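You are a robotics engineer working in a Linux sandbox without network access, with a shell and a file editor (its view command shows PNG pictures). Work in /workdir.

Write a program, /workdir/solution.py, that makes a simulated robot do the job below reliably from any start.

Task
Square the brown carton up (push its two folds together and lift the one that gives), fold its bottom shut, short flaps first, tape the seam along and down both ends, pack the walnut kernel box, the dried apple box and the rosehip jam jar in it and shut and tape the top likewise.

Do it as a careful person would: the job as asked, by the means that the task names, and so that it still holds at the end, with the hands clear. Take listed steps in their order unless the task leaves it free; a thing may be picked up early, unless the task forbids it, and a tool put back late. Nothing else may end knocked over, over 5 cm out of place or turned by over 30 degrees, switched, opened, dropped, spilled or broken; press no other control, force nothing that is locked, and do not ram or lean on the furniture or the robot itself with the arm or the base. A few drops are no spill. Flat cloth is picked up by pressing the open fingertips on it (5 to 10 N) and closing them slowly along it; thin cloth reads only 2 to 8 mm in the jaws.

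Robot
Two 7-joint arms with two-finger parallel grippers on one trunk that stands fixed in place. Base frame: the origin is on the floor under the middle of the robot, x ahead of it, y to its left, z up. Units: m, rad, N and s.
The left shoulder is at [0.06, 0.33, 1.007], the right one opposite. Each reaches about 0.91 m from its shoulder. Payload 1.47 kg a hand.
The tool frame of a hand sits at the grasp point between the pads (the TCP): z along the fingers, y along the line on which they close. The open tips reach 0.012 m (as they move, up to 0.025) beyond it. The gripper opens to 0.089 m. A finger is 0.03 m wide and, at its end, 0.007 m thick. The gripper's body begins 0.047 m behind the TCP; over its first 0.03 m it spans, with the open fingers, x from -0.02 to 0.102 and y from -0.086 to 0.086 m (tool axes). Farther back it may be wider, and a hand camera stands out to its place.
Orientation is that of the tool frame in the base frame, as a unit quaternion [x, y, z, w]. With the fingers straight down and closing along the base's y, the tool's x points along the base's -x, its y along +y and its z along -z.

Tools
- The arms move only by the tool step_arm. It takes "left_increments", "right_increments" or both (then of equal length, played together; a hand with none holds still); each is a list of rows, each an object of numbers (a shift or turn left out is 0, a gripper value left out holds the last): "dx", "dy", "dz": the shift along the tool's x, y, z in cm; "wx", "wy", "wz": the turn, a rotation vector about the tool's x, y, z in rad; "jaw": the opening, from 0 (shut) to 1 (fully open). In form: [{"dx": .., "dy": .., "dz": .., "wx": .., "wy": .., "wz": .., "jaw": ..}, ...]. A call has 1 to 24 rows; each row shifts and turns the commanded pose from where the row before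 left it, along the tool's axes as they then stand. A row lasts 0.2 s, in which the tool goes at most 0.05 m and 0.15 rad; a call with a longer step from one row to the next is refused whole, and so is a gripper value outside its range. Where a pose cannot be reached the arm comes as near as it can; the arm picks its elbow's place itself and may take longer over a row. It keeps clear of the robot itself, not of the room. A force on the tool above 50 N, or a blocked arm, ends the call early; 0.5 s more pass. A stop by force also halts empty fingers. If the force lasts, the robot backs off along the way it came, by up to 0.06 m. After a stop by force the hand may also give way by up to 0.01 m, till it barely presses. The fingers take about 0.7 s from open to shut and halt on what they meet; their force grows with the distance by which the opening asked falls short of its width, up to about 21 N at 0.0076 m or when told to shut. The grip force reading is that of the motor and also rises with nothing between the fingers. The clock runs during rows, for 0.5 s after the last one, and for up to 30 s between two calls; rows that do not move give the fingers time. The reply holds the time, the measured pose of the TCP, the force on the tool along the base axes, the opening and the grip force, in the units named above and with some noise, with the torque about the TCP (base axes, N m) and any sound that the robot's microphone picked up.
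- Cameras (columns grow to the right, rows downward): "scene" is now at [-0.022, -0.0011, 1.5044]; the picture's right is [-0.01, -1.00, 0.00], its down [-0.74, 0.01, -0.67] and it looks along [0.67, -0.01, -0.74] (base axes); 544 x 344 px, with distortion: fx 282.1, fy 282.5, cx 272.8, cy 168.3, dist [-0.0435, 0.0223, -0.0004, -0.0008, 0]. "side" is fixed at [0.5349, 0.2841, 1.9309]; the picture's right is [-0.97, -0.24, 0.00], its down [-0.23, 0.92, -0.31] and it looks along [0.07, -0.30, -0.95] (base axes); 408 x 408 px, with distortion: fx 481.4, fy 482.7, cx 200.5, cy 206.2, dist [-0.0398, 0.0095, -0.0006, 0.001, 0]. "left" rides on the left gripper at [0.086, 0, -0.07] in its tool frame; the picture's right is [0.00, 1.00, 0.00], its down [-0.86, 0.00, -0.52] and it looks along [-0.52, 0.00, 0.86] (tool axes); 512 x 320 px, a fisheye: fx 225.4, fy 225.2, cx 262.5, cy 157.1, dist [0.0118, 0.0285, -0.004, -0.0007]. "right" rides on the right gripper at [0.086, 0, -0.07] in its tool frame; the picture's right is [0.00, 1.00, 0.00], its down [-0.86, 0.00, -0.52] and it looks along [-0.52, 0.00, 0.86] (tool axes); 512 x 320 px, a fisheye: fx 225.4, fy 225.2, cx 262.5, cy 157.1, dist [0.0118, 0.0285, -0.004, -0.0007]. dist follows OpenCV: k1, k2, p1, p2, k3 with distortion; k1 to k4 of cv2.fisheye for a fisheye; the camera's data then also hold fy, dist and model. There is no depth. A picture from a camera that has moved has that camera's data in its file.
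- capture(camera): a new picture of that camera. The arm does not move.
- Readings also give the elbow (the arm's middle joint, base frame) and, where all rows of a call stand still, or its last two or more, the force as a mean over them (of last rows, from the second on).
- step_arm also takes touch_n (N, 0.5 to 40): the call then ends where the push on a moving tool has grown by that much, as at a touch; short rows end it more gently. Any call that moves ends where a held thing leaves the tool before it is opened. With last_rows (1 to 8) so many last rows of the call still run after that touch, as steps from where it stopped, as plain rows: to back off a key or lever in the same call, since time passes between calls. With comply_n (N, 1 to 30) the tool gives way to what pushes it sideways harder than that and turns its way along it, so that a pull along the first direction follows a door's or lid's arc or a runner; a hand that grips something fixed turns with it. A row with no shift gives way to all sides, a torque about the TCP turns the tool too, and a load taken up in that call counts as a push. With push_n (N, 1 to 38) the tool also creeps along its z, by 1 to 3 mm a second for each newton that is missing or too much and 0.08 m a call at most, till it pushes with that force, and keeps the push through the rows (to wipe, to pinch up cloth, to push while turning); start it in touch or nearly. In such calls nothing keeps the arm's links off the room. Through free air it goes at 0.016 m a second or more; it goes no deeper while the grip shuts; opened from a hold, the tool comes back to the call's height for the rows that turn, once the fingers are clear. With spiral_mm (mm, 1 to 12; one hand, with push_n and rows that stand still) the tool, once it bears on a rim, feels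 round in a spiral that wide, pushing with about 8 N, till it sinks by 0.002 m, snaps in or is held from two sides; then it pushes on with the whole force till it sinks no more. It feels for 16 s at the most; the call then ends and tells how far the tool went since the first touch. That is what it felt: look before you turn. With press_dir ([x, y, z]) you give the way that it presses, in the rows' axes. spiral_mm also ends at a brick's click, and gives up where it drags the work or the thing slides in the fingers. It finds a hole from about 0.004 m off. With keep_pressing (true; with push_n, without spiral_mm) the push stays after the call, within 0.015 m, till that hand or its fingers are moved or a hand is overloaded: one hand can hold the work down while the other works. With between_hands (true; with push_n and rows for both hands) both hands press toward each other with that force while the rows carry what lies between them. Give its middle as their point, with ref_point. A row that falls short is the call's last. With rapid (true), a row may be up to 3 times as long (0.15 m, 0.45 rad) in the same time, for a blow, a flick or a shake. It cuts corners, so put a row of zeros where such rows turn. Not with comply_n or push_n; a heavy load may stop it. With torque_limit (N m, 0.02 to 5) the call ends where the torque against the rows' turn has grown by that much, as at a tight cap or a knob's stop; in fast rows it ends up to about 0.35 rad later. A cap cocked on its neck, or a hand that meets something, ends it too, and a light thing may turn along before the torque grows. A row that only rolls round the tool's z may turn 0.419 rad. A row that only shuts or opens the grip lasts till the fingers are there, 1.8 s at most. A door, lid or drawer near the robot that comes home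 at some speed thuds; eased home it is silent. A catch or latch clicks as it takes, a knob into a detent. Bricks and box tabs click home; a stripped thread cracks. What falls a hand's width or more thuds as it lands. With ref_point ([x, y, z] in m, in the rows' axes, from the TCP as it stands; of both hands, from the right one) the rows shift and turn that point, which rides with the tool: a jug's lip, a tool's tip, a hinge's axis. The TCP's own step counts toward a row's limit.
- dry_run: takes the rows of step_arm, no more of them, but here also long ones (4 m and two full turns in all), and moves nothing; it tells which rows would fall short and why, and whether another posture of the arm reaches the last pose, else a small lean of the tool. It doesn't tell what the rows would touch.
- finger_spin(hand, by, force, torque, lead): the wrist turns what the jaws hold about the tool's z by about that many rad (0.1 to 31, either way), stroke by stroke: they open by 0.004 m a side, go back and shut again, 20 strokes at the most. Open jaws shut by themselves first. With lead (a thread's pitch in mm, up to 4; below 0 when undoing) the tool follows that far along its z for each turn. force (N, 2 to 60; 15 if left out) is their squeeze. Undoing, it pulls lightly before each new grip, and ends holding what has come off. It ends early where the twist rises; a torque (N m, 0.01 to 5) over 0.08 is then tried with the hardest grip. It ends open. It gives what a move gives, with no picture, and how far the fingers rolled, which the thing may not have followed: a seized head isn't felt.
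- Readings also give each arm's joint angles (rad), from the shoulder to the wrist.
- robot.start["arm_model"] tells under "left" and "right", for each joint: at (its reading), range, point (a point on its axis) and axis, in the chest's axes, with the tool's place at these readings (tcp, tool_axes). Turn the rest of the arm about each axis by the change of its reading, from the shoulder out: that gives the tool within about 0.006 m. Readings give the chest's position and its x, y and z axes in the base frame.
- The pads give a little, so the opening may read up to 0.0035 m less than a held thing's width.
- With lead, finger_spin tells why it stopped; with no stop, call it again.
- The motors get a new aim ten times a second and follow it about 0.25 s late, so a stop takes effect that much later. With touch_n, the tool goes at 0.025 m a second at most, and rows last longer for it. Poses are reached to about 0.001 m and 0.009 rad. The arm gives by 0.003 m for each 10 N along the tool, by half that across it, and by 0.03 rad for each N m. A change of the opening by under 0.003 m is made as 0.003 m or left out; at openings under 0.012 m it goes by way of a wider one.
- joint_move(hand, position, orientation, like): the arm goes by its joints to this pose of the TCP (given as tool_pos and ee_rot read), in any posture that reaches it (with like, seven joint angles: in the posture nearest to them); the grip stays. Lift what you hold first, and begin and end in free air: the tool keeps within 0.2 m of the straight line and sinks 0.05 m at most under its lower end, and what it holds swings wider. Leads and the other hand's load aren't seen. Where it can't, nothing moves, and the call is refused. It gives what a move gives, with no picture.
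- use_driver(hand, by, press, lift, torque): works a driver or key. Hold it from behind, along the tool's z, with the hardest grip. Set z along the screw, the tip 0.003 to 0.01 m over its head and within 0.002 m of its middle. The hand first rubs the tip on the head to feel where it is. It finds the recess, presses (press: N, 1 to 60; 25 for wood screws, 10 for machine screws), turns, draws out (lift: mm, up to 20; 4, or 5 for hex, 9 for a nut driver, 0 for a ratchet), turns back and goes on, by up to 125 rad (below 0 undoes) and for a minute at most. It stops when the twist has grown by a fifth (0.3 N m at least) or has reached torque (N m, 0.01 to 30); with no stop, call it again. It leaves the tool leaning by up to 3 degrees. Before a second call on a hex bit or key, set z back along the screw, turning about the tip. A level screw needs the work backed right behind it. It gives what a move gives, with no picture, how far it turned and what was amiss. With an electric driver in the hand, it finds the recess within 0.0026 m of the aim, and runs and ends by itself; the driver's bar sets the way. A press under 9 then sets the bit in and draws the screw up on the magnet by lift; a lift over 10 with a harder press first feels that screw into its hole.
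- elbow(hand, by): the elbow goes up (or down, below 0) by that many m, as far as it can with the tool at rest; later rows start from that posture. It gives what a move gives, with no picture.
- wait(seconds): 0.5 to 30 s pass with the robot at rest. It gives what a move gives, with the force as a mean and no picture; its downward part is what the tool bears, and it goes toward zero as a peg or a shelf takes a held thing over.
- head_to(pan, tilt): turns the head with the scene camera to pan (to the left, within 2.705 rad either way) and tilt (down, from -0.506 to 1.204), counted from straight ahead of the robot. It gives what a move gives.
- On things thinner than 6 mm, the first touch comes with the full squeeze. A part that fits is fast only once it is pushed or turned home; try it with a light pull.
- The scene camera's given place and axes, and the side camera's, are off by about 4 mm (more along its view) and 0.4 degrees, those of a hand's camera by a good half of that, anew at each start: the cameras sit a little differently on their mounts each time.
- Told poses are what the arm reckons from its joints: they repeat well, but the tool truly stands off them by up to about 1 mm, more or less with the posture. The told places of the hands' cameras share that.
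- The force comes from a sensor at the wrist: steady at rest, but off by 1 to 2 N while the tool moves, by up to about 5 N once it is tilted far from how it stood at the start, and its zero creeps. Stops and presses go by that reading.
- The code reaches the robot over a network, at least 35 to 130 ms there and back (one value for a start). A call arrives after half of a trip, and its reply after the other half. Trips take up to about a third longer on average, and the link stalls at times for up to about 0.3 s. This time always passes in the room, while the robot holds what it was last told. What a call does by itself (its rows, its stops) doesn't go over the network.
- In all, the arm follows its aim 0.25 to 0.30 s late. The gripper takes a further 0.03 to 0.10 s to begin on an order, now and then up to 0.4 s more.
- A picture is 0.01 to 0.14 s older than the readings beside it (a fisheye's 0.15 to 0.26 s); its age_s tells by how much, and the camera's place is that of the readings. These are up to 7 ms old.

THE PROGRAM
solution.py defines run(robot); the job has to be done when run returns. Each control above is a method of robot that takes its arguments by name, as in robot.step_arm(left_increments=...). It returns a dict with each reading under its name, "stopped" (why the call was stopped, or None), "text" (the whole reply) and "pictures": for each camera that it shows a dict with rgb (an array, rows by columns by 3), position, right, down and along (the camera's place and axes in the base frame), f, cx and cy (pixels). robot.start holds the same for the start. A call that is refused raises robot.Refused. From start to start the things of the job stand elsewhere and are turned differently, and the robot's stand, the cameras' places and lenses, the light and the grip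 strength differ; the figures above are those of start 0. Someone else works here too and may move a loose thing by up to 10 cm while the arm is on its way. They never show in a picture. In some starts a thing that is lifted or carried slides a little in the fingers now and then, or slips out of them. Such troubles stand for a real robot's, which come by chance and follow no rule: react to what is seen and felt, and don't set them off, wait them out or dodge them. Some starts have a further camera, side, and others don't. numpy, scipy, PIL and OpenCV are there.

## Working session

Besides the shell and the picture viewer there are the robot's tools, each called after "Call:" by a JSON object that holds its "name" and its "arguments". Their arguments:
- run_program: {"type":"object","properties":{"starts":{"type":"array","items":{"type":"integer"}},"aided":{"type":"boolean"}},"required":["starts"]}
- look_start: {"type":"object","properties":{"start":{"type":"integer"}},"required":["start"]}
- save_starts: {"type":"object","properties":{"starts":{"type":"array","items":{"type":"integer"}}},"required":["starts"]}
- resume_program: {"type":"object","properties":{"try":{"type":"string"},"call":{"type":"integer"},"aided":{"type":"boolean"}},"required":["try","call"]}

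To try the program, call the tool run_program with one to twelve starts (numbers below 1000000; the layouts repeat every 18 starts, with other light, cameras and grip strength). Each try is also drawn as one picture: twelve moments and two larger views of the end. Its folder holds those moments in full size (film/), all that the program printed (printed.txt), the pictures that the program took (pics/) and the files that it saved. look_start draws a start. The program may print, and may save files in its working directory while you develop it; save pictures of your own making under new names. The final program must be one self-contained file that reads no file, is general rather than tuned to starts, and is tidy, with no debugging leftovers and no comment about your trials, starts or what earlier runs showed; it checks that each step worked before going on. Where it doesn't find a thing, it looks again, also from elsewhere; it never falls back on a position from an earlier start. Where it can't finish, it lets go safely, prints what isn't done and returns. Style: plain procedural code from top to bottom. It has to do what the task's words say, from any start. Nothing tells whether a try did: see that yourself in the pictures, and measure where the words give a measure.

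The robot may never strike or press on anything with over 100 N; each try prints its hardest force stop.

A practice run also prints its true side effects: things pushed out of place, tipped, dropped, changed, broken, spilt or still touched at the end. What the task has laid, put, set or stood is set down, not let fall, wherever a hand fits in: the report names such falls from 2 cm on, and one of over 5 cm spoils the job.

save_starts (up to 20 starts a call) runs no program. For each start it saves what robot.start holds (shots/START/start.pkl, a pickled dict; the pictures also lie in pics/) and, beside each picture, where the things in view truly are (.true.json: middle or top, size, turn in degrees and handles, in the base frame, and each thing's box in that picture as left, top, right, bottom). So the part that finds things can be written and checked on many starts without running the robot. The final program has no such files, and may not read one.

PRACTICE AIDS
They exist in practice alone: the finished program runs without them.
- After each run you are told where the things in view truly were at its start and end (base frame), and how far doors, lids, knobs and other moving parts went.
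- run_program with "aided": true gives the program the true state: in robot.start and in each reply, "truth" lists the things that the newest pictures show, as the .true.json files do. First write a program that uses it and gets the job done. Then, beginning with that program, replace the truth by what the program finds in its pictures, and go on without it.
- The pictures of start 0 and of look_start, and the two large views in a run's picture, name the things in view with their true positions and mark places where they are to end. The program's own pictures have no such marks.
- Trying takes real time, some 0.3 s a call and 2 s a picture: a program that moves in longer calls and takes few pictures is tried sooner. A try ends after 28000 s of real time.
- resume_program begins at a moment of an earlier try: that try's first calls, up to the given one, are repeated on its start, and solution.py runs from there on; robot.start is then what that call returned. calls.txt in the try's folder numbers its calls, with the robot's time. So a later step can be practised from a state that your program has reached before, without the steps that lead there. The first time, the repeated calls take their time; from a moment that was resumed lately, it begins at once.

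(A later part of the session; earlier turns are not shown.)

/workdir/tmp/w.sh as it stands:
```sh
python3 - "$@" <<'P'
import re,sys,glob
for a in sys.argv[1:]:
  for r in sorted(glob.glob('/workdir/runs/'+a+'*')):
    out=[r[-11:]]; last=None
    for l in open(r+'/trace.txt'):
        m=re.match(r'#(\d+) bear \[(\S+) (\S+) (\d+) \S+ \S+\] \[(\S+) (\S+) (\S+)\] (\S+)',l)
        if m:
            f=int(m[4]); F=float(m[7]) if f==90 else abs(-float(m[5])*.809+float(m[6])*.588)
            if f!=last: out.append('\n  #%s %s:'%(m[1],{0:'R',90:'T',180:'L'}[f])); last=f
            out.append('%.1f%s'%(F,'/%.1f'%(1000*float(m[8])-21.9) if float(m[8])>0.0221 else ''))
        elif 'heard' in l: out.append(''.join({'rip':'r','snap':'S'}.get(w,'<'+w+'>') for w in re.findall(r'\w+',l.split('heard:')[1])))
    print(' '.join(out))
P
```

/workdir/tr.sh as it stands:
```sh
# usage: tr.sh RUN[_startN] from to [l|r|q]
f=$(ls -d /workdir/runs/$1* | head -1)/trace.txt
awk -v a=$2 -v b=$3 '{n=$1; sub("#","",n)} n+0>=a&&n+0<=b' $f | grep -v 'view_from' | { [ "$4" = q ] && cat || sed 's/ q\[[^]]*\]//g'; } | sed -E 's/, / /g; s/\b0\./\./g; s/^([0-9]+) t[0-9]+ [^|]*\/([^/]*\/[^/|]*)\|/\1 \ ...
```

Call:
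{"name": "run_program", "arguments": {"starts": [55,58,61,62,63,64,65,66], "aided": true}}

```text
start 55: the program ran to its end; ended at 1250 s after 672 calls; force stops 0; side effects: none; picture: runs/086_start55/film.png
truly, at the start (base frame, m): brown carton middle [0.655, -0.252, 0.742], turned -67.0 degrees; walnut kernel box middle [0.689, 0.058, 0.769], turned 137.0 degrees; brown carton inside top [0.616, -0.268, 0.813], turned -67.0 degrees; dried apple box middle [0.754, 0.128, 0.767], turned 142.0 degrees; rosehip jam jar middle [0.626, -0.009, 0.781], turned 147.0 degrees; brown carton front bottom flap middle [0.578, -0.284, 0.742], turned to 0.0 degrees (shut 90.0, open 0.0); brown carton left bottom flap middle [0.569, -0.255, 0.748], turned to 0.0 degrees (shut 90.0, open 0.0); brown carton back bottom flap middle [0.632, -0.413, 0.751], turned to 0.0 degrees (shut 90.0, open 0.0); brown carton left wall middle [0.643, -0.224, 0.748], turned to 2.0 degrees (shut 90.0, open 0.0); produce board middle [0.691, 0.061, 0.744], turned 137.0 degrees; brown carton back wall middle [0.709, -0.381, 0.751], turned to 178.0 degrees (shut 90.0, open 0.0); blue tape gun middle [0.688, -0.581, 0.769], turned 7.0 degrees; brown carton left top flap middle [0.717, -0.193, 0.748], turned to 0.0 degrees (shut 90.0, open 0.0); brown carton front top flap middle [0.732, -0.219, 0.742], turned to 0.0 degrees (shut 90.0, open 0.0); brown carton back top flap middle [0.786, -0.348, 0.751], turned to 0.0 degrees (shut 90.0, open 0.0)
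truly, at the end (base frame, m): brown carton middle [0.65, -0.144, 0.79], turned -38.0 degrees; walnut kernel box middle [0.664, -0.248, 0.767], turned 53.0 degrees; brown carton inside top [0.605, -0.2, 0.748], turned -38.0 degrees; dried apple box middle [0.55, -0.162, 0.765], turned 52.0 degrees; rosehip jam jar middle [0.61, -0.204, 0.777], turned -174.0 degrees; brown carton right top flap middle [0.658, -0.243, 0.834], turned to 89.7 degrees (shut 90.0, open 0.0); brown carton back top flap middle [0.586, -0.231, 0.838], turned to 89.5 degrees (shut 90.0, open 0.0); brown carton front top flap middle [0.628, -0.172, 0.838], turned to 90.1 degrees (shut 90.0, open 0.0); brown carton right wall middle [0.687, -0.265, 0.79], turned to 88.1 degrees (shut 90.0, open 0.0); brown carton left top flap middle [0.556, -0.159, 0.834], turned to 89.7 degrees (shut 90.0, open 0.0); brown carton back wall middle [0.564, -0.259, 0.79], turned to 91.9 degrees (shut 90.0, open 0.0); brown carton left wall middle [0.527, -0.138, 0.79], turned to 88.1 degrees (shut 90.0, open 0.0); brown carton back bottom flap middle [0.586, -0.231, 0.742], turned to 90.0 degrees (shut 90.0, open 0.0); brown carton front bottom flap middle [0.628, -0.172, 0.742], turned to 90.0 degrees (shut 90.0, open 0.0); brown carton left bottom flap middle [0.556, -0.159, 0.745], turned to 89.7 degrees (shut 90.0, open 0.0); carton leaflet middle [1.018, -0.232, 0.873], turned -84.0 degrees
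truly, parts that move: brown carton front bottom flap turns from 90 (shut) to 0 (open) degrees: 0 at the start, -1.4 to 90.4 on the way, 90 at the end; brown carton left bottom flap turns from 90 (shut) to 0 (open) degrees: 0 at the start, 0 to 119.5 on the way, 89.7 at the end; brown carton back bottom flap turns from 90 (shut) to 0 (open) degrees: 0 at the start, -1.6 to 90.3 on the way, 90 at the end; brown carton left wall turns from 90 (shut) to 0 (open) degrees: 2 at the start, 2 to 135 on the way, 88.1 at the end; brown carton back wall turns from 90 (shut) to 0 (open) degrees: 178 at the start, 45 to 178 on the way, 91.9 at the end; brown carton left top flap turns from 90 (shut) to 0 (open) degrees: 0 at the start, -1.3 to 117.7 on the way, 89.7 at the end; brown carton front top flap turns from 90 (shut) to 0 (open) degrees: 0 at the start, -0.7 to 90.3 on the way, 90.1 at the end; brown carton back top flap turns from 90 (shut) to 0 (open) degrees: 0 at the start, -107.7 to 90.4 on the way, 89.5 at the end
Trying again, because the fingers met something on their way round the dried apple box.
#301 see pack_goods/pack/pick_up/find dried apple box (0.716 0.082 -38) q1.47 moved 60 err 2 2 -0.3 
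#465 !! bda>:1643/tape:1302/attempt:461/run_tape:1296/tape_seam:1261 step_arm right hand out of reach, approached as far as the arm can: row 1 (row 1: joint 3, 5 at its end (1 is at the shoulder); short by 0.006 m and 0.017 rad) F [-4.0 5.0 16.0] [1.000 -0.0000 -6.0]
Trying again, because the right hand cannot reach its place.
#537 !! bda>:1643/tape:1302/attempt:461/run_tape:1296/tape_seam:1261 step_arm right hand out of reach, approached as far as the arm can: row 5 (row 5: joint 3, 5 at its end (1 is at the shoulder); short by 0.006 m and 0.017 rad) F [-3.0 4.0 15.0] [1.000 -0.0000 -6.0]
Taping again, because the tape has a gap.
The carton is packed and taped.
#672 DONE

start 58: the program ran to its end; ended at 319 s after 181 calls; force stops 0; side effects: none; picture: runs/086_start58/film.png
truly, at the start (base frame, m): brown carton middle [0.643, -0.194, 0.742], turned -84.0 degrees; walnut kernel box middle [0.707, 0.196, 0.769], turned 2.0 degrees; brown carton inside top [0.601, -0.198, 0.813], turned -84.0 degrees; dried apple box middle [0.71, 0.101, 0.767], turned 7.0 degrees; rosehip jam jar middle [0.704, 0.288, 0.781], turned 12.0 degrees; brown carton left bottom flap middle [0.56, -0.172, 0.748], turned to 0.0 degrees (shut 90.0, open 0.0); brown carton front bottom flap middle [0.56, -0.203, 0.742], turned to 0.0 degrees (shut 90.0, open 0.0); brown carton back bottom flap middle [0.574, -0.342, 0.751], turned to 0.0 degrees (shut 90.0, open 0.0); brown carton left wall middle [0.64, -0.164, 0.748], turned to 2.0 degrees (shut 90.0, open 0.0); brown carton back wall middle [0.657, -0.333, 0.751], turned to 178.0 degrees (shut 90.0, open 0.0); brown carton left top flap middle [0.719, -0.156, 0.748], turned to 0.0 degrees (shut 90.0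, open 0.0); brown carton front top flap middle [0.726, -0.185, 0.742], turned to 0.0 degrees (shut 90.0, open 0.0)
truly, at the end (base frame, m): brown carton middle [0.561, -0.249, 0.859], turned -40.0 degrees; walnut kernel box middle [0.707, 0.196, 0.769], turned 2.0 degrees; brown carton inside top [0.607, -0.193, 0.901], turned -40.0 degrees; dried apple box middle [0.71, 0.101, 0.767], turned 7.0 degrees; rosehip jam jar middle [0.704, 0.288, 0.781], turned 12.0 degrees; brown carton left bottom flap middle [0.557, -0.153, 0.904], turned to 88.1 degrees (shut 90.0, open 0.0); brown carton front bottom flap middle [0.579, -0.227, 0.929], turned to 52.7 degrees (shut 90.0, open 0.0); brown carton back bottom flap middle [0.638, -0.162, 0.929], turned to 52.3 degrees (shut 90.0, open 0.0); brown carton left wall middle [0.53, -0.129, 0.859], turned to 88.3 degrees (shut 90.0, open 0.0); brown carton right bottom flap middle [0.66, -0.236, 0.904], turned to 88.1 degrees (shut 90.0, open 0.0); brown carton right wall middle [0.687, -0.26, 0.859], turned to 88.3 degrees (shut 90.0, open 0.0); brown carton back wall middle [0.656, -0.141, 0.859], turned to 91.7 degrees (shut 90.0, open 0.0); brown carton left top flap middle [0.531, -0.13, 0.779], turned to 1.4 degrees (shut 90.0, open 0.0); brown carton front top flap middle [0.561, -0.248, 0.775], turned to 0.2 degrees (shut 90.0, open 0.0); brown carton right top flap middle [0.687, -0.26, 0.779], turned to -0.0 degrees (shut 90.0, open 0.0); brown carton back top flap middle [0.655, -0.141, 0.775], turned to 1.2 degrees (shut 90.0, open 0.0)
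truly, parts that move: brown carton left bottom flap turns from 90 (shut) to 0 (open) degrees: 0 at the start, 0 to 119.3 on the way, 88.1 at the end; brown carton front bottom flap turns from 90 (shut) to 0 (open) degrees: 0 at the start, -1.4 to 90.3 on the way, 52.7 at the end; brown carton back bottom flap turns from 90 (shut) to 0 (open) degrees: 0 at the start, -1.6 to 90.3 on the way, 52.3 at the end; brown carton left wall turns from 90 (shut) to 0 (open) degrees: 2 at the start, 2 to 135 on the way, 88.3 at the end; brown carton back wall turns from 90 (shut) to 0 (open) degrees: 178 at the start, 45 to 178 on the way, 91.7 at the end; brown carton left top flap turns from 90 (shut) to 0 (open) degrees: 0 at the start, 0 to 1.8 on the way, 1.4 at the end; brown carton front top flap turns from 90 (shut) to 0 (open) degrees: 0 at the start, -0.8 to 0.9 on the way, 0.2 at the end; brown carton back top flap turns from 90 (shut) to 0 (open) degrees: 0 at the start, 0 to 4 on the way, 1.2 at the end
#130 !! mbda>:1639/tape:1302/attempt:461/run_tape:1294/seat_gun:1173 joint_move stopped (right hand): the held thing left the tool; the commanded pose is now the measured one F [-2.0 -1.000 5.0] [0.0000 -0.0000 -1.000]
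Trying again, because the tape gun slipped from the fingers.
#136 UNSEEN tape/run_tape/lay_gun_back/take_gun/find tape gun (0.625 -0.420 89) q0.14 moved 104  
#139 UNSEEN tape/run_tape/lay_gun_back/take_gun/find tape gun (0.865 -0.802 83) q0.31 moved 350  
#142 UNSEEN tape/run_tape/lay_gun_back/take_gun/find tape gun (0.577 -0.367 135) q0.14 moved 175  
#145 UNSEEN tape/run_tape/lay_gun_back/take_gun/find tape gun (0.864 -0.811 76) q0.35 moved 358  
#148 see tape/run_tape/lay_gun_back/take_gun/find tape gun (0.867 -0.318 -69) q0.81 moved 244  
#148 enter right 0 -1 None
Trying again, because the right hand cannot reach its work.
#152 enter right 0 -1 None
Trying again, because the right hand cannot reach its work.
#157 enter right 0 -1 None
Stopping, because the right hand cannot reach its work. Not done: taping the bottom, turning the carton over, packing the goods, shutting the top, taping the top.
#164 see clear_away/lay_gun_back/take_gun/find tape gun (0.884 -0.327 -70) q0.62 moved 1 err -5 8 -19.7 
#164 enter right 0 -1 None
Trying again, because the right hand cannot reach its work.
#169 see clear_away/lay_gun_back/take_gun/find tape gun (0.885 -0.327 -70) q0.62 moved 1 err -5 9 -19.7 
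#169 enter right 0 -1 None
Trying again, because the right hand cannot reach its work.
#174 see clear_away/lay_gun_back/take_gun/find tape gun (0.885 -0.327 -70) q0.60 moved 1 err -5 9 -19.7 
#174 enter right 0 -1 None
Trying again, because the right hand cannot reach its work.
#179 see clear_away/lay_gun_back/take_gun/find tape gun (0.885 -0.327 -70) q0.62 moved 0 err -4 9 -19.7 
#179 enter right 0 -1 None
#181 DONE

start 61: the program ran to its end; ended at 996 s after 540 calls; force stops 0; side effects: none; picture: runs/086_start61/film.png
truly, at the start (base frame, m): walnut kernel box middle [0.816, 0.161, 0.769], turned 102.0 degrees; brown carton inside top [0.62, -0.181, 0.813], turned -85.0 degrees; dried apple box middle [0.909, 0.181, 0.767], turned 108.0 degrees; rosehip jam jar middle [0.726, 0.142, 0.781], turned 112.0 degrees; brown carton back bottom flap middle [0.591, -0.324, 0.751], turned to 0.0 degrees (shut 90.0, open 0.0); brown carton front bottom flap middle [0.579, -0.185, 0.742], turned to 0.0 degrees (shut 90.0, open 0.0); brown carton left bottom flap middle [0.58, -0.155, 0.748], turned to 0.0 degrees (shut 90.0, open 0.0); brown carton back wall middle [0.675, -0.317, 0.751], turned to 178.0 degrees (shut 90.0, open 0.0); brown carton left wall middle [0.66, -0.148, 0.748], turned to 2.0 degrees (shut 90.0, open 0.0)
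truly, at the end (base frame, m): brown carton middle [0.653, -0.144, 0.79], turned -37.0 degrees; walnut kernel box middle [0.663, -0.258, 0.767], turned -125.0 degrees; brown carton inside top [0.609, -0.202, 0.748], turned -37.0 degrees; dried apple box middle [0.549, -0.169, 0.765], turned -125.0 degrees; rosehip jam jar middle [0.616, -0.21, 0.777], turned -46.0 degrees; brown carton right top flap middle [0.663, -0.244, 0.834], turned to 90.0 degrees (shut 90.0, open 0.0); brown carton back top flap middle [0.592, -0.234, 0.838], turned to 90.2 degrees (shut 90.0, open 0.0); brown carton front top flap middle [0.631, -0.173, 0.838], turned to 90.3 degrees (shut 90.0, open 0.0); brown carton right wall middle [0.693, -0.265, 0.79], turned to 87.7 degrees (shut 90.0, open 0.0); brown carton left top flap middle [0.56, -0.162, 0.834], turned to 90.0 degrees (shut 90.0, open 0.0); brown carton back wall middle [0.57, -0.262, 0.79], turned to 92.3 degrees (shut 90.0, open 0.0); brown carton left wall middle [0.53, -0.142, 0.79], turned to 87.7 degrees (shut 90.0, open 0.0); brown carton back bottom flap middle [0.592, -0.234, 0.742], turned to 90.0 degrees (shut 90.0, open 0.0); brown carton front bottom flap middle [0.631, -0.173, 0.742], turned to 90.0 degrees (shut 90.0, open 0.0); brown carton left bottom flap middle [0.56, -0.162, 0.745], turned to 89.7 degrees (shut 90.0, open 0.0); blue tape gun middle [0.693, -0.549, 0.769], turned -5.0 degrees
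truly, parts that move: brown carton back bottom flap turns from 90 (shut) to 0 (open) degrees: 0 at the start, -1.5 to 90.3 on the way, 90 at the end; brown carton front bottom flap turns from 90 (shut) to 0 (open) degrees: 0 at the start, -1.4 to 90.3 on the way, 90 at the end; brown carton left bottom flap turns from 90 (shut) to 0 (open) degrees: 0 at the start, 0 to 118.3 on the way, 89.7 at the end; brown carton back wall turns from 90 (shut) to 0 (open) degrees: 178 at the start, 45 to 178 on the way, 92.3 at the end; brown carton left wall turns from 90 (shut) to 0 (open) degrees: 2 at the start, 2 to 135 on the way, 87.7 at the end; brown carton back top flap turns from 90 (shut) to 0 (open) degrees: 0 at the start, -107.9 to 90.3 on the way, 90.2 at the end; brown carton front top flap turns from 90 (shut) to 0 (open) degrees: 0 at the start, -0.6 to 90.3 on the way, 90.3 at the end; brown carton left top flap turns from 90 (shut) to 0 (open) degrees: 0 at the start, -2.9 to 117.2 on the way, 90 at the end
#160 !! bda>:1639/tape:1302/attempt:461/run_tape:1296/tape_seam:1257 step_arm stopped in row 4 (left hand): the held thing left the tool; the commanded pose is now the measured one F [-0.0000 0.0000 -0.0000] [2.0 1.000 -6.0]
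#293 dragged dried apple box [-0.0940 -0.0185 0.0000] [1.3 0.500 1.4]
#299 see pack_goods/pack/pick_up/find dried apple box (0.779 0.180 85) q1.13 moved 38 err 1 2 -1.2 
#310 dragged dried apple box [0.0377 -0.0035 0.0000] [-2.0 0.300 4.5]
Trying again, because the dried apple box is no longer where it was.
The carton is packed and taped.
#540 DONE

start 62: the program ran to its end; ended at 889 s after 487 calls; force stops 0; side effects: none; picture: runs/086_start62/film.png
truly, at the start (base frame, m): brown carton middle [0.632, -0.267, 0.742], turned -62.0 degrees; walnut kernel box middle [0.71, 0.066, 0.769], turned 35.0 degrees; brown carton inside top [0.594, -0.286, 0.813], turned -62.0 degrees; dried apple box middle [0.765, -0.012, 0.767], turned 40.0 degrees; rosehip jam jar middle [0.658, 0.142, 0.781], turned 45.0 degrees; brown carton left bottom flap middle [0.547, -0.277, 0.748], turned to 0.0 degrees (shut 90.0, open 0.0); brown carton front bottom flap middle [0.557, -0.306, 0.742], turned to 0.0 degrees (shut 90.0, open 0.0); brown carton left wall middle [0.618, -0.24, 0.748], turned to 2.0 degrees (shut 90.0, open 0.0); brown carton back bottom flap middle [0.622, -0.43, 0.751], turned to 0.0 degrees (shut 90.0, open 0.0); brown carton back wall middle [0.697, -0.391, 0.751], turned to 178.0 degrees (shut 90.0, open 0.0); brown carton left top flap middle [0.688, -0.203, 0.748], turned to 0.0 degrees (shut 90.0, open 0.0); brown carton front top flap middle [0.706, -0.228, 0.742], turned to 0.0 degrees (shut 90.0, open 0.0)
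truly, at the end (base frame, m): brown carton middle [0.611, -0.111, 0.79], turned -37.0 degrees; walnut kernel box middle [0.628, -0.217, 0.767], turned -125.0 degrees; brown carton inside top [0.568, -0.169, 0.748], turned -37.0 degrees; dried apple box middle [0.51, -0.132, 0.765], turned -126.0 degrees; rosehip jam jar middle [0.575, -0.171, 0.776], turned -66.0 degrees; brown carton back top flap middle [0.545, -0.209, 0.863], turned to 45.9 degrees (shut 90.0, open 0.0); brown carton front top flap middle [0.594, -0.134, 0.86], turned to 52.8 degrees (shut 90.0, open 0.0); brown carton left top flap middle [0.518, -0.13, 0.835], turned to 88.5 degrees (shut 90.0, open 0.0); brown carton right top flap middle [0.622, -0.211, 0.835], turned to 88.3 degrees (shut 90.0, open 0.0); brown carton left wall middle [0.489, -0.109, 0.79], turned to 87.7 degrees (shut 90.0, open 0.0); brown carton back wall middle [0.529, -0.229, 0.79], turned to 92.3 degrees (shut 90.0, open 0.0); blue tape gun middle [0.742, -0.438, 0.769], turned -156.0 degrees; brown carton left bottom flap middle [0.518, -0.13, 0.746], turned to 89.7 degrees (shut 90.0, open 0.0); brown carton right wall middle [0.652, -0.232, 0.79], turned to 87.7 degrees (shut 90.0, open 0.0); brown carton front bottom flap middle [0.59, -0.14, 0.742], turned to 89.9 degrees (shut 90.0, open 0.0); brown carton back bottom flap middle [0.551, -0.201, 0.742], turned to 89.9 degrees (shut 90.0, open 0.0)
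truly, parts that move: brown carton left bottom flap turns from 90 (shut) to 0 (open) degrees: 0 at the start, 0 to 120.3 on the way, 89.7 at the end; brown carton front bottom flap turns from 90 (shut) to 0 (open) degrees: 0 at the start, -1.5 to 90.3 on the way, 89.9 at the end; brown carton left wall turns from 90 (shut) to 0 (open) degrees: 2 at the start, 2 to 135 on the way, 87.7 at the end; brown carton back bottom flap turns from 90 (shut) to 0 (open) degrees: 0 at the start, -1.7 to 90.3 on the way, 89.9 at the end; brown carton back wall turns from 90 (shut) to 0 (open) degrees: 178 at the start, 45 to 178 on the way, 92.3 at the end; brown carton left top flap turns from 90 (shut) to 0 (open) degrees: 0 at the start, -2 to 118.1 on the way, 88.5 at the end; brown carton front top flap turns from 90 (shut) to 0 (open) degrees: 0 at the start, -0.4 to 90.3 on the way, 52.8 at the end; brown carton back top flap turns from 90 (shut) to 0 (open) degrees: 0 at the start, -108 to 90.3 on the way, 45.9 at the end
#238 see pack_goods/hold_open/confirm carton (0.619 -0.205 52) q0.29 moved 9 err 2 -9 0.1 bb=90 fb=90 lb=90 lw=88 rb=90
Trying again, because the dried apple box is no longer where it was.
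Trying again, because the dried apple box is no longer where it was.
Trying again, because the tape gun is not in the hand.
#477 see tape/run_tape/take_gun/find tape gun (0.742 -0.542 88) q0.68 moved 123 err -141 29 -116.2 
#477 enter right 0 -1 None
Trying again, because the right hand cannot reach its work.
#480 see tape/run_tape/take_gun/find tape gun (0.781 -0.402 202) q1.59 moved 147 err -6 1 -2.2 
#480 enter right 0 -1 None
Trying again, because the right hand cannot reach its work.
#483 enter right 0 -1 None
Stopping, because the right hand cannot reach its work. Not done: taping the top.
#487 DONE

start 63: the program ran to its end; ended at 923 s after 492 calls; force stops 0; side effects: none; picture: runs/086_start63/film.png
truly, at the start (base frame, m): brown carton middle [0.664, -0.219, 0.742], turned -97.0 degrees; walnut kernel box middle [0.778, 0.159, 0.769], turned -14.0 degrees; brown carton inside top [0.622, -0.213, 0.813], turned -97.0 degrees; dried apple box middle [0.755, 0.067, 0.767], turned -9.0 degrees; rosehip jam jar middle [0.801, 0.249, 0.781], turned -4.0 degrees; brown carton back bottom flap middle [0.563, -0.347, 0.751], turned to 0.0 degrees (shut 90.0, open 0.0); brown carton front bottom flap middle [0.581, -0.208, 0.742], turned to 0.0 degrees (shut 90.0, open 0.0); brown carton left bottom flap middle [0.588, -0.178, 0.748], turned to 0.0 degrees (shut 90.0, open 0.0); brown carton right bottom flap middle [0.563, -0.377, 0.744], turned to -0.0 degrees (shut 90.0, open 0.0); brown carton back wall middle [0.646, -0.357, 0.751], turned to 178.0 degrees (shut 90.0, open 0.0); brown carton left wall middle [0.668, -0.189, 0.748], turned to 2.0 degrees (shut 90.0, open 0.0); brown carton left top flap middle [0.747, -0.199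, 0.748], turned to 0.0 degrees (shut 90.0, open 0.0); brown carton back top flap middle [0.729, -0.368, 0.751], turned to 0.0 degrees (shut 90.0, open 0.0); brown carton front top flap middle [0.747, -0.229, 0.742], turned to 0.0 degrees (shut 90.0, open 0.0)
truly, at the end (base frame, m): brown carton middle [0.648, -0.154, 0.79], turned -34.0 degrees; walnut kernel box middle [0.67, -0.256, 0.767], turned -123.0 degrees; brown carton inside top [0.608, -0.213, 0.748], turned -34.0 degrees; dried apple box middle [0.548, -0.177, 0.765], turned -122.0 degrees; rosehip jam jar middle [0.62, -0.205, 0.775], turned -128.0 degrees; brown carton right top flap middle [0.664, -0.253, 0.834], turned to 89.9 degrees (shut 90.0, open 0.0); brown carton back top flap middle [0.592, -0.246, 0.838], turned to 90.1 degrees (shut 90.0, open 0.0); brown carton front top flap middle [0.628, -0.183, 0.838], turned to 90.3 degrees (shut 90.0, open 0.0); brown carton left top flap middle [0.556, -0.177, 0.834], turned to 89.9 degrees (shut 90.0, open 0.0); brown carton right wall middle [0.694, -0.271, 0.79], turned to 87.7 degrees (shut 90.0, open 0.0); brown carton back wall middle [0.572, -0.276, 0.79], turned to 92.3 degrees (shut 90.0, open 0.0); brown carton left wall middle [0.525, -0.158, 0.79], turned to 87.7 degrees (shut 90.0, open 0.0); brown carton back bottom flap middle [0.592, -0.246, 0.742], turned to 90.0 degrees (shut 90.0, open 0.0); brown carton front bottom flap middle [0.628, -0.183, 0.742], turned to 90.0 degrees (shut 90.0, open 0.0); brown carton left bottom flap middle [0.556, -0.177, 0.745], turned to 89.7 degrees (shut 90.0, open 0.0); blue tape gun middle [0.737, -0.553, 0.769], turned -10.0 degrees
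truly, parts that move: brown carton back bottom flap turns from 90 (shut) to 0 (open) degrees: 0 at the start, -1.6 to 90.3 on the way, 90 at the end; brown carton front bottom flap turns from 90 (shut) to 0 (open) degrees: 0 at the start, -1.4 to 90.3 on the way, 90 at the end; brown carton left bottom flap turns from 90 (shut) to 0 (open) degrees: 0 at the start, 0 to 118.8 on the way, 89.7 at the end; brown carton right bottom flap turns from 90 (shut) to 0 (open) degrees: -0 at the start, -0 to 106.8 on the way, 89.6 at the end; brown carton back wall turns from 90 (shut) to 0 (open) degrees: 178 at the start, 45 to 178 on the way, 92.3 at the end; brown carton left wall turns from 90 (shut) to 0 (open) degrees: 2 at the start, 2 to 135 on the way, 87.7 at the end; brown carton left top flap turns from 90 (shut) to 0 (open) degrees: 0 at the start, -5.3 to 115.2 on the way, 89.9 at the end; brown carton back top flap turns from 90 (shut) to 0 (open) degrees: 0 at the start, -107.7 to 90.3 on the way, 90.1 at the end
#161 !! bda>:1639/tape:1302/attempt:461/run_tape:1296/tape_seam:1257 step_arm stopped in row 4 (left hand): the held thing left the tool; the commanded pose is now the measured one F [0.0000 -1.000 2.0] [0.0000 1.000 -2.0]
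#435 !! bda>:1643/tape:1302/attempt:461/run_tape:1296/tape_seam:1257 step_arm stopped in row 4 (left hand): the held thing left the tool; the commanded pose is now the measured one F [0.0000 0.0000 2.0] [0.0000 1.000 -3.0]
#472 see tape/well_taped carton (0.629 -0.191 52) q0.16 moved 23 err 23 -0 -1.1 bb=90 bt=90 fb=90 ft=90 lb=90 lt=90 lw=88 rt=90
Taping again, because the tape has a gap.
Stopping, because the carton is not held down. Not done: taping the top.
#492 DONE

start 64: the program ran to its end; ended at 904 s after 482 calls; force stops 0; side effects: none; picture: runs/086_start64/film.png
truly, at the start (base frame, m): walnut kernel box middle [0.664, 0.128, 0.769], turned -82.0 degrees; brown carton inside top [0.627, -0.187, 0.813], turned -110.0 degrees; dried apple box middle [0.57, 0.114, 0.767], turned -76.0 degrees; rosehip jam jar middle [0.755, 0.141, 0.781], turned -72.0 degrees; brown carton back bottom flap middle [0.541, -0.305, 0.751], turned to 0.0 degrees (shut 90.0, open 0.0); brown carton right bottom flap middle [0.535, -0.334, 0.744], turned to -0.0 degrees (shut 90.0, open 0.0); brown carton back wall middle [0.62, -0.333, 0.751], turned to 178.0 degrees (shut 90.0, open 0.0); brown carton front bottom flap middle [0.588, -0.173, 0.742], turned to 0.0 degrees (shut 90.0, open 0.0); brown carton left bottom flap middle [0.602, -0.146, 0.748], turned to 0.0 degrees (shut 90.0, open 0.0); brown carton back top flap middle [0.699, -0.361, 0.751], turned to 0.0 degrees (shut 90.0, open 0.0); brown carton left wall middle [0.677, -0.172, 0.748], turned to 2.0 degrees (shut 90.0, open 0.0); brown carton front top flap middle [0.746, -0.229, 0.742], turned to 0.0 degrees (shut 90.0, open 0.0); brown carton left top flap middle [0.752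, -0.199, 0.748], turned to 0.0 degrees (shut 90.0, open 0.0); produce board middle [0.661, 0.127, 0.744], turned -82.0 degrees; blue tape gun middle [0.726, -0.555, 0.769], turned -13.0 degrees
truly, at the end (base frame, m): brown carton middle [0.646, -0.143, 0.79], turned -37.0 degrees; walnut kernel box middle [0.661, -0.25, 0.767], turned -125.0 degrees; brown carton inside top [0.603, -0.2, 0.748], turned -37.0 degrees; dried apple box middle [0.543, -0.165, 0.765], turned -126.0 degrees; rosehip jam jar middle [0.608, -0.21, 0.777], turned 45.0 degrees; brown carton right top flap middle [0.657, -0.243, 0.834], turned to 90.0 degrees (shut 90.0, open 0.0); brown carton back top flap middle [0.585, -0.232, 0.838], turned to 90.1 degrees (shut 90.0, open 0.0); brown carton front top flap middle [0.625, -0.172, 0.838], turned to 90.3 degrees (shut 90.0, open 0.0); brown carton right wall middle [0.686, -0.264, 0.79], turned to 87.7 degrees (shut 90.0, open 0.0); brown carton left top flap middle [0.553, -0.161, 0.834], turned to 90.0 degrees (shut 90.0, open 0.0); brown carton back wall middle [0.563, -0.261, 0.79], turned to 92.3 degrees (shut 90.0, open 0.0); brown carton left wall middle [0.524, -0.14, 0.79], turned to 87.7 degrees (shut 90.0, open 0.0); brown carton back bottom flap middle [0.585, -0.232, 0.742], turned to 90.0 degrees (shut 90.0, open 0.0); brown carton front bottom flap middle [0.625, -0.172, 0.742], turned to 90.0 degrees (shut 90.0, open 0.0); brown carton left bottom flap middle [0.553, -0.161, 0.745], turned to 89.7 degrees (shut 90.0, open 0.0); blue tape gun middle [0.73, -0.559, 0.769], turned -15.0 degrees
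truly, parts that move: brown carton back bottom flap turns from 90 (shut) to 0 (open) degrees: 0 at the start, -1.5 to 90.3 on the way, 90 at the end; brown carton right bottom flap turns from 90 (shut) to 0 (open) degrees: -0 at the start, -0 to 106.2 on the way, 89.6 at the end; brown carton back wall turns from 90 (shut) to 0 (open) degrees: 178 at the start, 45 to 178 on the way, 92.3 at the end; brown carton front bottom flap turns from 90 (shut) to 0 (open) degrees: 0 at the start, -1.5 to 90.3 on the way, 90 at the end; brown carton left bottom flap turns from 90 (shut) to 0 (open) degrees: 0 at the start, 0 to 119.7 on the way, 89.7 at the end; brown carton back top flap turns from 90 (shut) to 0 (open) degrees: 0 at the start, -107.9 to 90.3 on the way, 90.1 at the end; brown carton left wall turns from 90 (shut) to 0 (open) degrees: 2 at the start, 2 to 135 on the way, 87.7 at the end; brown carton front top flap turns from 90 (shut) to 0 (open) degrees: 0 at the start, -0.7 to 90.3 on the way, 90.3 at the end
#283 UNSEEN pack_goods/pack/pick_up/room_wanted rosehip jam jar (0.723 0.134 0) q0.23 moved 32 err -32 -7 0.0 
The carton is packed and taped.
#482 DONE

start 65: the program ran to its end; ended at 910 s after 480 calls; force stops 0; side effects: none; picture: runs/086_start65/film.png
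truly, at the start (base frame, m): brown carton middle [0.67, -0.133, 0.742], turned -81.0 degrees; walnut kernel box middle [0.696, 0.218, 0.769], turned -149.0 degrees; brown carton inside top [0.629, -0.14, 0.813], turned -81.0 degrees; dried apple box middle [0.647, 0.3, 0.767], turned -144.0 degrees; rosehip jam jar middle [0.744, 0.139, 0.781], turned -139.0 degrees; brown carton left bottom flap middle [0.587, -0.116, 0.748], turned to 0.0 degrees (shut 90.0, open 0.0); brown carton front bottom flap middle [0.588, -0.146, 0.742], turned to 0.0 degrees (shut 90.0, open 0.0); brown carton back bottom flap middle [0.61, -0.284, 0.751], turned to 0.0 degrees (shut 90.0, open 0.0); brown carton left wall middle [0.666, -0.103, 0.748], turned to 2.0 degrees (shut 90.0, open 0.0); brown carton back wall middle [0.693, -0.271, 0.751], turned to 178.0 degrees (shut 90.0, open 0.0)
truly, at the end (base frame, m): brown carton middle [0.649, -0.139, 0.79], turned -38.0 degrees; walnut kernel box middle [0.662, -0.247, 0.767], turned -125.0 degrees; brown carton inside top [0.605, -0.196, 0.748], turned -38.0 degrees; dried apple box middle [0.55, -0.16, 0.765], turned 52.0 degrees; rosehip jam jar middle [0.612, -0.199, 0.777], turned 158.0 degrees; brown carton right top flap middle [0.659, -0.239, 0.834], turned to 90.0 degrees (shut 90.0, open 0.0); brown carton back top flap middle [0.587, -0.228, 0.838], turned to 90.2 degrees (shut 90.0, open 0.0); brown carton front top flap middle [0.627, -0.167, 0.838], turned to 90.3 degrees (shut 90.0, open 0.0); brown carton right wall middle [0.688, -0.259, 0.79], turned to 87.7 degrees (shut 90.0, open 0.0); brown carton left top flap middle [0.556, -0.156, 0.834], turned to 90.0 degrees (shut 90.0, open 0.0); brown carton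 back wall middle [0.566, -0.256, 0.79], turned to 92.3 degrees (shut 90.0, open 0.0); brown carton left wall middle [0.526, -0.135, 0.79], turned to 87.7 degrees (shut 90.0, open 0.0); brown carton back bottom flap middle [0.587, -0.228, 0.742], turned to 90.0 degrees (shut 90.0, open 0.0); brown carton front bottom flap middle [0.627, -0.167, 0.742], turned to 90.0 degrees (shut 90.0, open 0.0); brown carton left bottom flap middle [0.556, -0.156, 0.745], turned to 89.7 degrees (shut 90.0, open 0.0); blue tape gun middle [0.711, -0.477, 0.769], turned -11.0 degrees
truly, parts that move: brown carton left bottom flap turns from 90 (shut) to 0 (open) degrees: 0 at the start, 0 to 119.4 on the way, 89.7 at the end; brown carton front bottom flap turns from 90 (shut) to 0 (open) degrees: 0 at the start, -1.4 to 90.3 on the way, 90 at the end; brown carton back bottom flap turns from 90 (shut) to 0 (open) degrees: 0 at the start, -1.5 to 90.3 on the way, 90 at the end; brown carton left wall turns from 90 (shut) to 0 (open) degrees: 2 at the start, 2 to 135 on the way, 87.7 at the end; brown carton back wall turns from 90 (shut) to 0 (open) degrees: 178 at the start, 45 to 178 on the way, 92.3 at the end; brown carton back top flap turns from 90 (shut) to 0 (open) degrees: 0 at the start, -107.8 to 90.3 on the way, 90.2 at the end; brown carton front top flap turns from 90 (shut) to 0 (open) degrees: 0 at the start, -0.5 to 90.3 on the way, 90.3 at the end; brown carton left top flap turns from 90 (shut) to 0 (open) degrees: 0 at the start, -0.9 to 117.2 on the way, 90 at the end
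#141 see tape/run_tape carton (0.618 -0.205 54) q0.28 moved 11 err -1 -9 1.3 bb=90 bt=3 fb=90 lb=90 lw=88 rb=90
#244 see pack_goods/hold_open/confirm carton (0.567 -0.169 52) q0.36 moved 12 err -1 -10 -0.6 bb=90 bt=-82 fb=90 lb=90 lw=88 rb=90
#289 UNSEEN pack_goods/pack/pick_up/room_wanted rosehip jam jar (0.734 0.162 0) q0.20 moved 27 err -10 23 0.0 
The carton is packed and taped.
#480 DONE

start 66: the program ran to its end; ended at 962 s after 524 calls; force stops 0; side effects: none; picture: runs/086_start66/film.png
truly, at the start (base frame, m): brown carton middle [0.654, -0.198, 0.742], turned -94.0 degrees; walnut kernel box middle [0.711, 0.032, 0.769], turned -99.0 degrees; brown carton inside top [0.612, -0.195, 0.813], turned -94.0 degrees; dried apple box middle [0.617, 0.048, 0.767], turned -94.0 degrees; rosehip jam jar middle [0.802, 0.018, 0.781], turned -89.0 degrees; brown carton back bottom flap middle [0.562, -0.333, 0.751], turned to 0.0 degrees (shut 90.0, open 0.0); brown carton front bottom flap middle [0.57, -0.193, 0.742], turned to 0.0 degrees (shut 90.0, open 0.0); brown carton left bottom flap middle [0.576, -0.163, 0.748], turned to 0.0 degrees (shut 90.0, open 0.0); brown carton back wall middle [0.645, -0.338, 0.751], turned to 178.0 degrees (shut 90.0, open 0.0); produce board middle [0.708, 0.033, 0.744], turned -99.0 degrees; brown carton left wall middle [0.656, -0.168, 0.748], turned to 2.0 degrees (shut 90.0, open 0.0); brown carton back top flap middle [0.729, -0.343, 0.751], turned to 0.0 degrees (shut 90.0, open 0.0); brown carton front top flap middle [0.738, -0.203, 0.742], turned to 0.0 degrees (shut 90.0, open 0.0); blue tape gun middle [0.689, -0.515, 0.769], turned -6.0 degrees; brown carton left top flap middle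 [0.736, -0.173, 0.748], turned to 0.0 degrees (shut 90.0, open 0.0)
truly, at the end (base frame, m): brown carton middle [0.647, -0.14, 0.79], turned -38.0 degrees; walnut kernel box middle [0.661, -0.248, 0.767], turned 55.0 degrees; brown carton inside top [0.603, -0.197, 0.748], turned -38.0 degrees; dried apple box middle [0.547, -0.16, 0.765], turned -127.0 degrees; rosehip jam jar middle [0.609, -0.21, 0.777], turned 36.0 degrees; brown carton right top flap middle [0.657, -0.24, 0.834], turned to 90.0 degrees (shut 90.0, open 0.0); brown carton back top flap middle [0.585, -0.229, 0.838], turned to 90.2 degrees (shut 90.0, open 0.0); brown carton front top flap middle [0.625, -0.169, 0.838], turned to 90.3 degrees (shut 90.0, open 0.0); brown carton right wall middle [0.686, -0.261, 0.79], turned to 87.7 degrees (shut 90.0, open 0.0); brown carton left top flap middle [0.554, -0.158, 0.834], turned to 90.0 degrees (shut 90.0, open 0.0); brown carton back wall middle [0.563, -0.257, 0.79], turned to 92.3 degrees (shut 90.0, open 0.0); brown carton left wall middle [0.524, -0.137, 0.79], turned to 87.7 degrees (shut 90.0, open 0.0); brown carton back bottom flap middle [0.585, -0.229, 0.742], turned to 90.0 degrees (shut 90.0, open 0.0); brown carton front bottom flap middle [0.625, -0.169, 0.742], turned to 90.0 degrees (shut 90.0, open 0.0); brown carton left bottom flap middle [0.554, -0.158, 0.745], turned to 89.7 degrees (shut 90.0, open 0.0); blue tape gun middle [0.693, -0.517, 0.769], turned -7.0 degrees
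truly, parts that move: brown carton back bottom flap turns from 90 (shut) to 0 (open) degrees: 0 at the start, -1.6 to 90.4 on the way, 90 at the end; brown carton front bottom flap turns from 90 (shut) to 0 (open) degrees: 0 at the start, -1.4 to 90.3 on the way, 90 at the end; brown carton left bottom flap turns from 90 (shut) to 0 (open) degrees: 0 at the start, 0 to 119.5 on the way, 89.7 at the end; brown carton back wall turns from 90 (shut) to 0 (open) degrees: 178 at the start, 45 to 178 on the way, 92.3 at the end; brown carton left wall turns from 90 (shut) to 0 (open) degrees: 2 at the start, 2 to 135 on the way, 87.7 at the end; brown carton back top flap turns from 90 (shut) to 0 (open) degrees: 0 at the start, -108.1 to 90.4 on the way, 90.2 at the end; brown carton front top flap turns from 90 (shut) to 0 (open) degrees: 0 at the start, -0.2 to 90.3 on the way, 90.3 at the end; brown carton left top flap turns from 90 (shut) to 0 (open) degrees: 0 at the start, -1.1 to 119 on the way, 90 at the end
Trying again, because a short flap was not felt.
#97 see shut_flaps/confirm carton (0.670 -0.248 56) q0.21 moved 76 err -0 -7 1.6 lb=11 lw=86 rb=27
Trying again, because the carton is no longer where it was.
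#178 !! bda>:1639/tape:1302/attempt:461/run_tape:1296/tape_seam:1257 step_arm stopped in row 4 (left hand): the held thing left the tool; the commanded pose is now the measured one F [-1.000 -0.0000 1.000] [-0.0000 2.0 -1.000]
#249 see pack_goods/hold_open/confirm carton (0.621 -0.208 52) q0.25 moved 7 err 2 -12 -0.4 bb=90 fb=90 lb=90 lw=88 rb=90
#353 dragged rosehip jam jar [-0.0860 0.0240 0.0000] [0.100 -0.700 0.0000]
The carton is packed and taped.
#524 DONE
```

```bash
cd /workdir && sh tmp/w.sh 086 && python3 tmp/tl.py 086; sh tr.sh 086_start58 121 131 r | cut -c1-130; sh tr.sh 086_start62 425 474 r | cut -c1-130 | grep -n "in hand\|take\|seat\|heard\|tape_seam\|lay_gun" | tail -32
```

```text
086_start55 
  #148 R: 4.0/0.5 5.2/0.5 r 4.3/0.5 5.2/0.5 r 4.5/0.8 5.0/0.8 r r 
  #159 T: 13.3 10.3 r 10.7 8.9 r 9.3 rr 7.1 rr 6.4 7.2 r r 
  #174 L: 4.6/0.8 4.7/0.8 4.6/0.8 4.7/1.3 r 4.2/1.3 r 4.7/1.6 4.2/1.6 S r 
  #437 R: 4.2/0.5 4.8/0.5 rSr 3.9/0.5 4.7/0.5 r 4.3/0.8 4.6/0.8 5.2/0.8 r r 
  #449 T: 12.7 10.0 r 9.7 r 10.4 9.1 rr 6.2 8.5 r 5.6 7.7 r S r 
  #510 R: 4.8/0.5 rSr 4.5/0.5 4.9/0.5 r 4.2/0.8 5.0/0.8 r r 
  #520 T: 14.2 9.9 r 9.5 r 10.8 7.3 9.1 rr 6.1 8.0 rr 6.0 7.4 r r 
  #538 L: 4.7/1.3 5.1/1.3 3.9/1.6 4.6/1.6 S 
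  #608 R: 3.1 r 4.6 5.2 Sr 4.3/0.5 5.4/0.5 r 4.7/0.5 5.1/0.5 r r 
  #620 T: 14.9 8.6 r 10.4 9.3 r 10.4 8.5 rr 6.4 6.3 8.8 rr 6.9 r r 
  #638 L: 5.2/1.3 r 4.6/1.3 5.2/1.3 rSr 4.2/1.6 S
086_start58
086_start61 
  #146 R: 5.4 rr 4.7/0.5 r 4.5/0.5 5.9/0.5 r 
  #155 T: 11.7 10.5 8.6 r 9.8 r 9.5 rr 7.6 rr 7.2 r r 
  #171 L: 6.3/0.5 r 5.9/0.5 r 6.3/0.5 S 
  #480 R: 3.5 r 4.5 5.2/0.5 rSr 4.5/0.5 5.3/0.5 r 4.9/0.5 r r 
  #491 T: 12.6 9.3 r 10.8 7.6 9.2 r 10.8 8.4 rr 6.9 rr 7.4 r r 
  #508 L: 7.2/0.5 5.8/0.5 r 5.2/0.5 rSr 5.2/0.5 S
086_start62 
  #152 R: 4.2 4.9 r 4.5/0.4 5.8/0.4 r 4.8/0.4 r 
  #162 T: 11.5 10.0 r 9.4 r 10.6 8.4 rr 7.0 rr 7.5 r r 
  #177 L: 6.5/0.4 5.1/0.4 r 4.3/0.4 5.9/0.4 r 6.4/0.4 4.4/0.4 5.6/0.4 S
086_start63 
  #148 R: 6.2/0.5 r 4.7/0.5 5.9/0.5 r 5.2/0.8 r 
  #157 T: 9.4 r 10.8 r 8.3 r 9.5 rr 6.8 8.7 rr 7.5 r 
  #173 L: 4.2/0.5 5.0/0.5 r 4.2/0.5 6.1/0.5 r 4.7/0.5 6.1/0.5 S r 
  #421 R: 6.6/0.5 5.6/0.5 rSr 5.4/0.5 r 5.4/0.8 r r 
  #430 T: 10.7 9.2 r 10.5 9.2 r 9.5 rr 8.8 r 7.8 r r 
  #446 L: 4.7/0.5 r 4.7/0.5 5.7/0.5 rSr 5.0/0.5 S
086_start64 
  #146 R: 5.7/0.5 r 5.0/0.5 r 5.2/0.5 r r 
  #154 T: 12.8 10.1 r 10.7 8.9 r 9.4 rr 7.5 rr 6.5 6.8 8.1 r r 
  #170 L: 6.5/0.5 4.7/0.5 5.8/0.5 r 5.6/0.5 r 5.9/0.5 S 
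  #422 R: 2.6 r 3.8 4.9/0.5 rSr 4.9/0.5 r 4.5/0.5 r 5.9/0.5 r r 
  #433 T: 13.4 8.8 r 10.8 9.3 r 9.7 rr 7.0 rr 6.7 6.9 r r 
  #449 L: 6.9/0.9 5.0/0.9 r 4.6/0.9 5.7/0.9 rSr 5.5/0.9 S
086_start65 
  #147 R: 2.3 4.1 4.6/0.5 5.6/0.5 r 4.4/0.5 5.4/0.5 r 4.7/0.8 5.0/0.8 rr 
  #160 T: 12.1 9.8 r 9.9 r 11.3 8.9 rr 7.6 rr 6.9 r r 
  #175 L: 5.3/0.5 r 4.5/0.5 5.5/0.8 r 4.0/0.8 5.8/0.8 S 
  #424 R: 2.9 r 4.3 4.7 4.9 Sr 4.2/0.5 5.4/0.5 r 4.8/0.5 r 
  #436 T: 9.1 r 10.6 7.8 r 9.6 rr 7.2 rr 7.1 r r 
  #449 L: 5.9/0.8 r 4.8/0.8 rSr 5.1/0.8 S
086_start66 
  #164 R: 4.9 r 4.6/0.5 5.0/0.5 r 4.7/0.5 r r 
  #173 T: 15.1 9.0 r 10.6 9.6 r 10.2 r 8.0 rrr 7.4 r r 
  #189 L: 7.1/0.8 4.5/0.8 4.8/0.8 r 6.4/0.8 4.5/0.8 6.0/0.8 r 6.1/0.8 S 
  #464 R: 3.7 r 4.9 rSr 4.5/0.5 5.0/0.5 r 4.6/0.5 5.4/0.5 r r 
  #475 T: 13.9 10.4 8.7 r 9.6 r 10.6 8.6 rr 7.2 rr 7.2 r r 
  #491 L: 7.1/0.8 5.7/0.8 r 5.4/0.8 rSr 5.0/0.8 S
086_start55 205 l 4-60 | 086_start55 205 r 4-68
086_start55 566 l 4-20 40-96 | 086_start55 566 r 4-96
086_start55 666 l 4-96 | 086_start55 666 r 4-96
086_start61 197 l 4-66 | 086_start61 197 r 4-68
086_start61 534 l 4-96 | 086_start61 534 r 4-96
086_start62 208 l 4-60 | 086_start62 208 r 4-70
086_start63 202 l 4-66 | 086_start63 202 r 4-68
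086_start63 472 l 4-96 | 086_start63 472 r 4-96
086_start64 198 l 4-62 | 086_start64 198 r 4-62
086_start64 476 l 4-96 | 086_start64 476 r 4-96
086_start65 202 l 4-60 | 086_start65 202 r 4-70
086_start65 474 l 4-96 | 086_start65 474 r 4-96
086_start66 219 l 4-60 | 086_start66 219 r 4-60
086_start66 518 l 4-96 | 086_start66 518 r 4-96
121 run_tape:1293/take_gun:1132 | [.678 -.54 .832] F[.4 .0 -.4] w0.0447
122 look:1690/look:547 | [.678 -.54 .832] F[.4 .0 -.3] w0.0447
#123 see tape/run_tape/take_gun/confirm tape gun (.676 -.539 2) q1.50 moved 3 err -1 -0 -.2 
124 run_tape:1293/take_gun:1134 | [.676 -.538 .773] F[.2 .3 -.3] w0.0447
125 take_gun:1135/take:334 | [.676 -.539 .772] F[-.6 .5 -.3] w0.0219
126 look:1690/look:547 | [.676 -.539 .772] F[-.5 .4 -.2] w0.0219
#127 in hand [.0009 .0027 -.0003] 11.0 1.5
128 run_tape:1293/take_gun:1138 | [.656 -.54 .912] F[.7 .0 -4.3] w0.0219
129 run_tape:1294/seat_gun:1173 | [.675 -.509 .962] F[.5 .3 -4.5] w0.0219
130 run_tape:1294/seat_gun:1173 | [.698 -.494 .994] F[.1 -.3 -1.0] w0.0000
131 attempt:468/withdraw:453 | [.675 -.516 1.032] F[.2 .2 -.5] w0.0000
13:#440 see tape/run_tape/take_gun/find tape gun (.700 -.657 18) q1.50 moved 5 err 5 0 .1 
14:441 run_tape:1293/take_gun:1131 | [.673 -.63 .953] F[.1 -.4 .4] w0.0000
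15:442 run_tape:1293/take_gun:1131 | [.679 -.657 .912] F[-.2 .8 .1] w0.0000
16:443 run_tape:1293/take_gun:1132 | [.7 -.658 .834] F[.1 .2 .3] w0.0449
18:#445 see tape/run_tape/take_gun/confirm tape gun (.697 -.656 19) q1.49 moved 3 err 2 2 .5 
19:446 run_tape:1293/take_gun:1134 | [.696 -.657 .772] F[-.2 .1 .3] w0.0449
20:447 take_gun:1135/take:334 | [.696 -.656 .772] F[.6 .1 .3] w0.0221
22:#449 in hand [.0003 -.0005 -.0001] 10.9 1.5
23:450 run_tape:1293/take_gun:1138 | [.676 -.656 .912] F[.0 .3 -3.7] w0.0221
24:451 run_tape:1294/seat_gun:1173 | [.696 -.612 .956] F[-.1 .4 -3.9] w0.0221
25:452 run_tape:1294/seat_gun:1173 | [.71 -.572 .984] F[-.4 .1 -4.3] w0.0221
26:453 run_tape:1294/seat_gun:1173 | [.718 -.535 .995] F[-.3 .6 -4.1] w0.0221
27:454 run_tape:1294/seat_gun:1173 | [.722 -.507 1.0] F[-.2 .2 -4.2] w0.0221
29:#456 in hand [.0013 -.0001 -.0015] 16.5 1.3
30:457 run_tape:1294/seat_gun:1181 | [.744 -.484 .943] F[-.3 .5 -3.8] w0.0221
31:458 run_tape:1294/seat_gun:1182 | [.744 -.484 .944] F[-.3 .7 .1] w0.0232
32:459 run_tape:1294/seat_gun:1182 | [.744 -.484 .942] F[-.4 .6 .1] w0.0000
33:460 run_tape:1294/seat_gun:1185 | [.744 -.484 .94] F[-.4 .5 .1] w0.0000
34:#460 seat [-.400 .500 .100]
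35:461 run_tape:1294/seat_gun:1187 | [.723 -.505 .998] F[-.4 .6 .1] w0.0000
37:#463 in hand [-.0112 -.0074 -.0069] 65.4 .137
39:465 run_tape:1292/lay_gun_back:1150 | [.715 -.529 1.156] F[-.4 .7 .4] w0.0000
40:466 run_tape:1292/lay_gun_back:1150 | [.704 -.556 1.116] F[-.1 .6 .1] w0.0000
41:467 run_tape:1292/lay_gun_back:1150 | [.688 -.587 1.081] F[.0 .4 .0] w0.0000
42:468 run_tape:1292/lay_gun_back:1150 | [.669 -.621 1.053] F[-.2 .6 .3] w0.0000
43:469 run_tape:1292/lay_gun_back:1150 | [.647 -.656 1.032] F[.1 .2 .2] w0.0000
44:470 run_tape:1292/lay_gun_back:1151 | [.697 -.657 .78] F[-.1 .3 .1] w0.0000
45:471 run_tape:1292/lay_gun_back:1152 | [.697 -.657 .771] F[-.1 .2 .2] w0.0000
46:472 run_tape:1292/lay_gun_back:1153 | [.696 -.656 .77] F[.0 .5 .0] w0.0456
47:473 run_tape:1292/lay_gun_back:1154 | [.696 -.657 .921] F[.1 .4 .4] w0.0456
```

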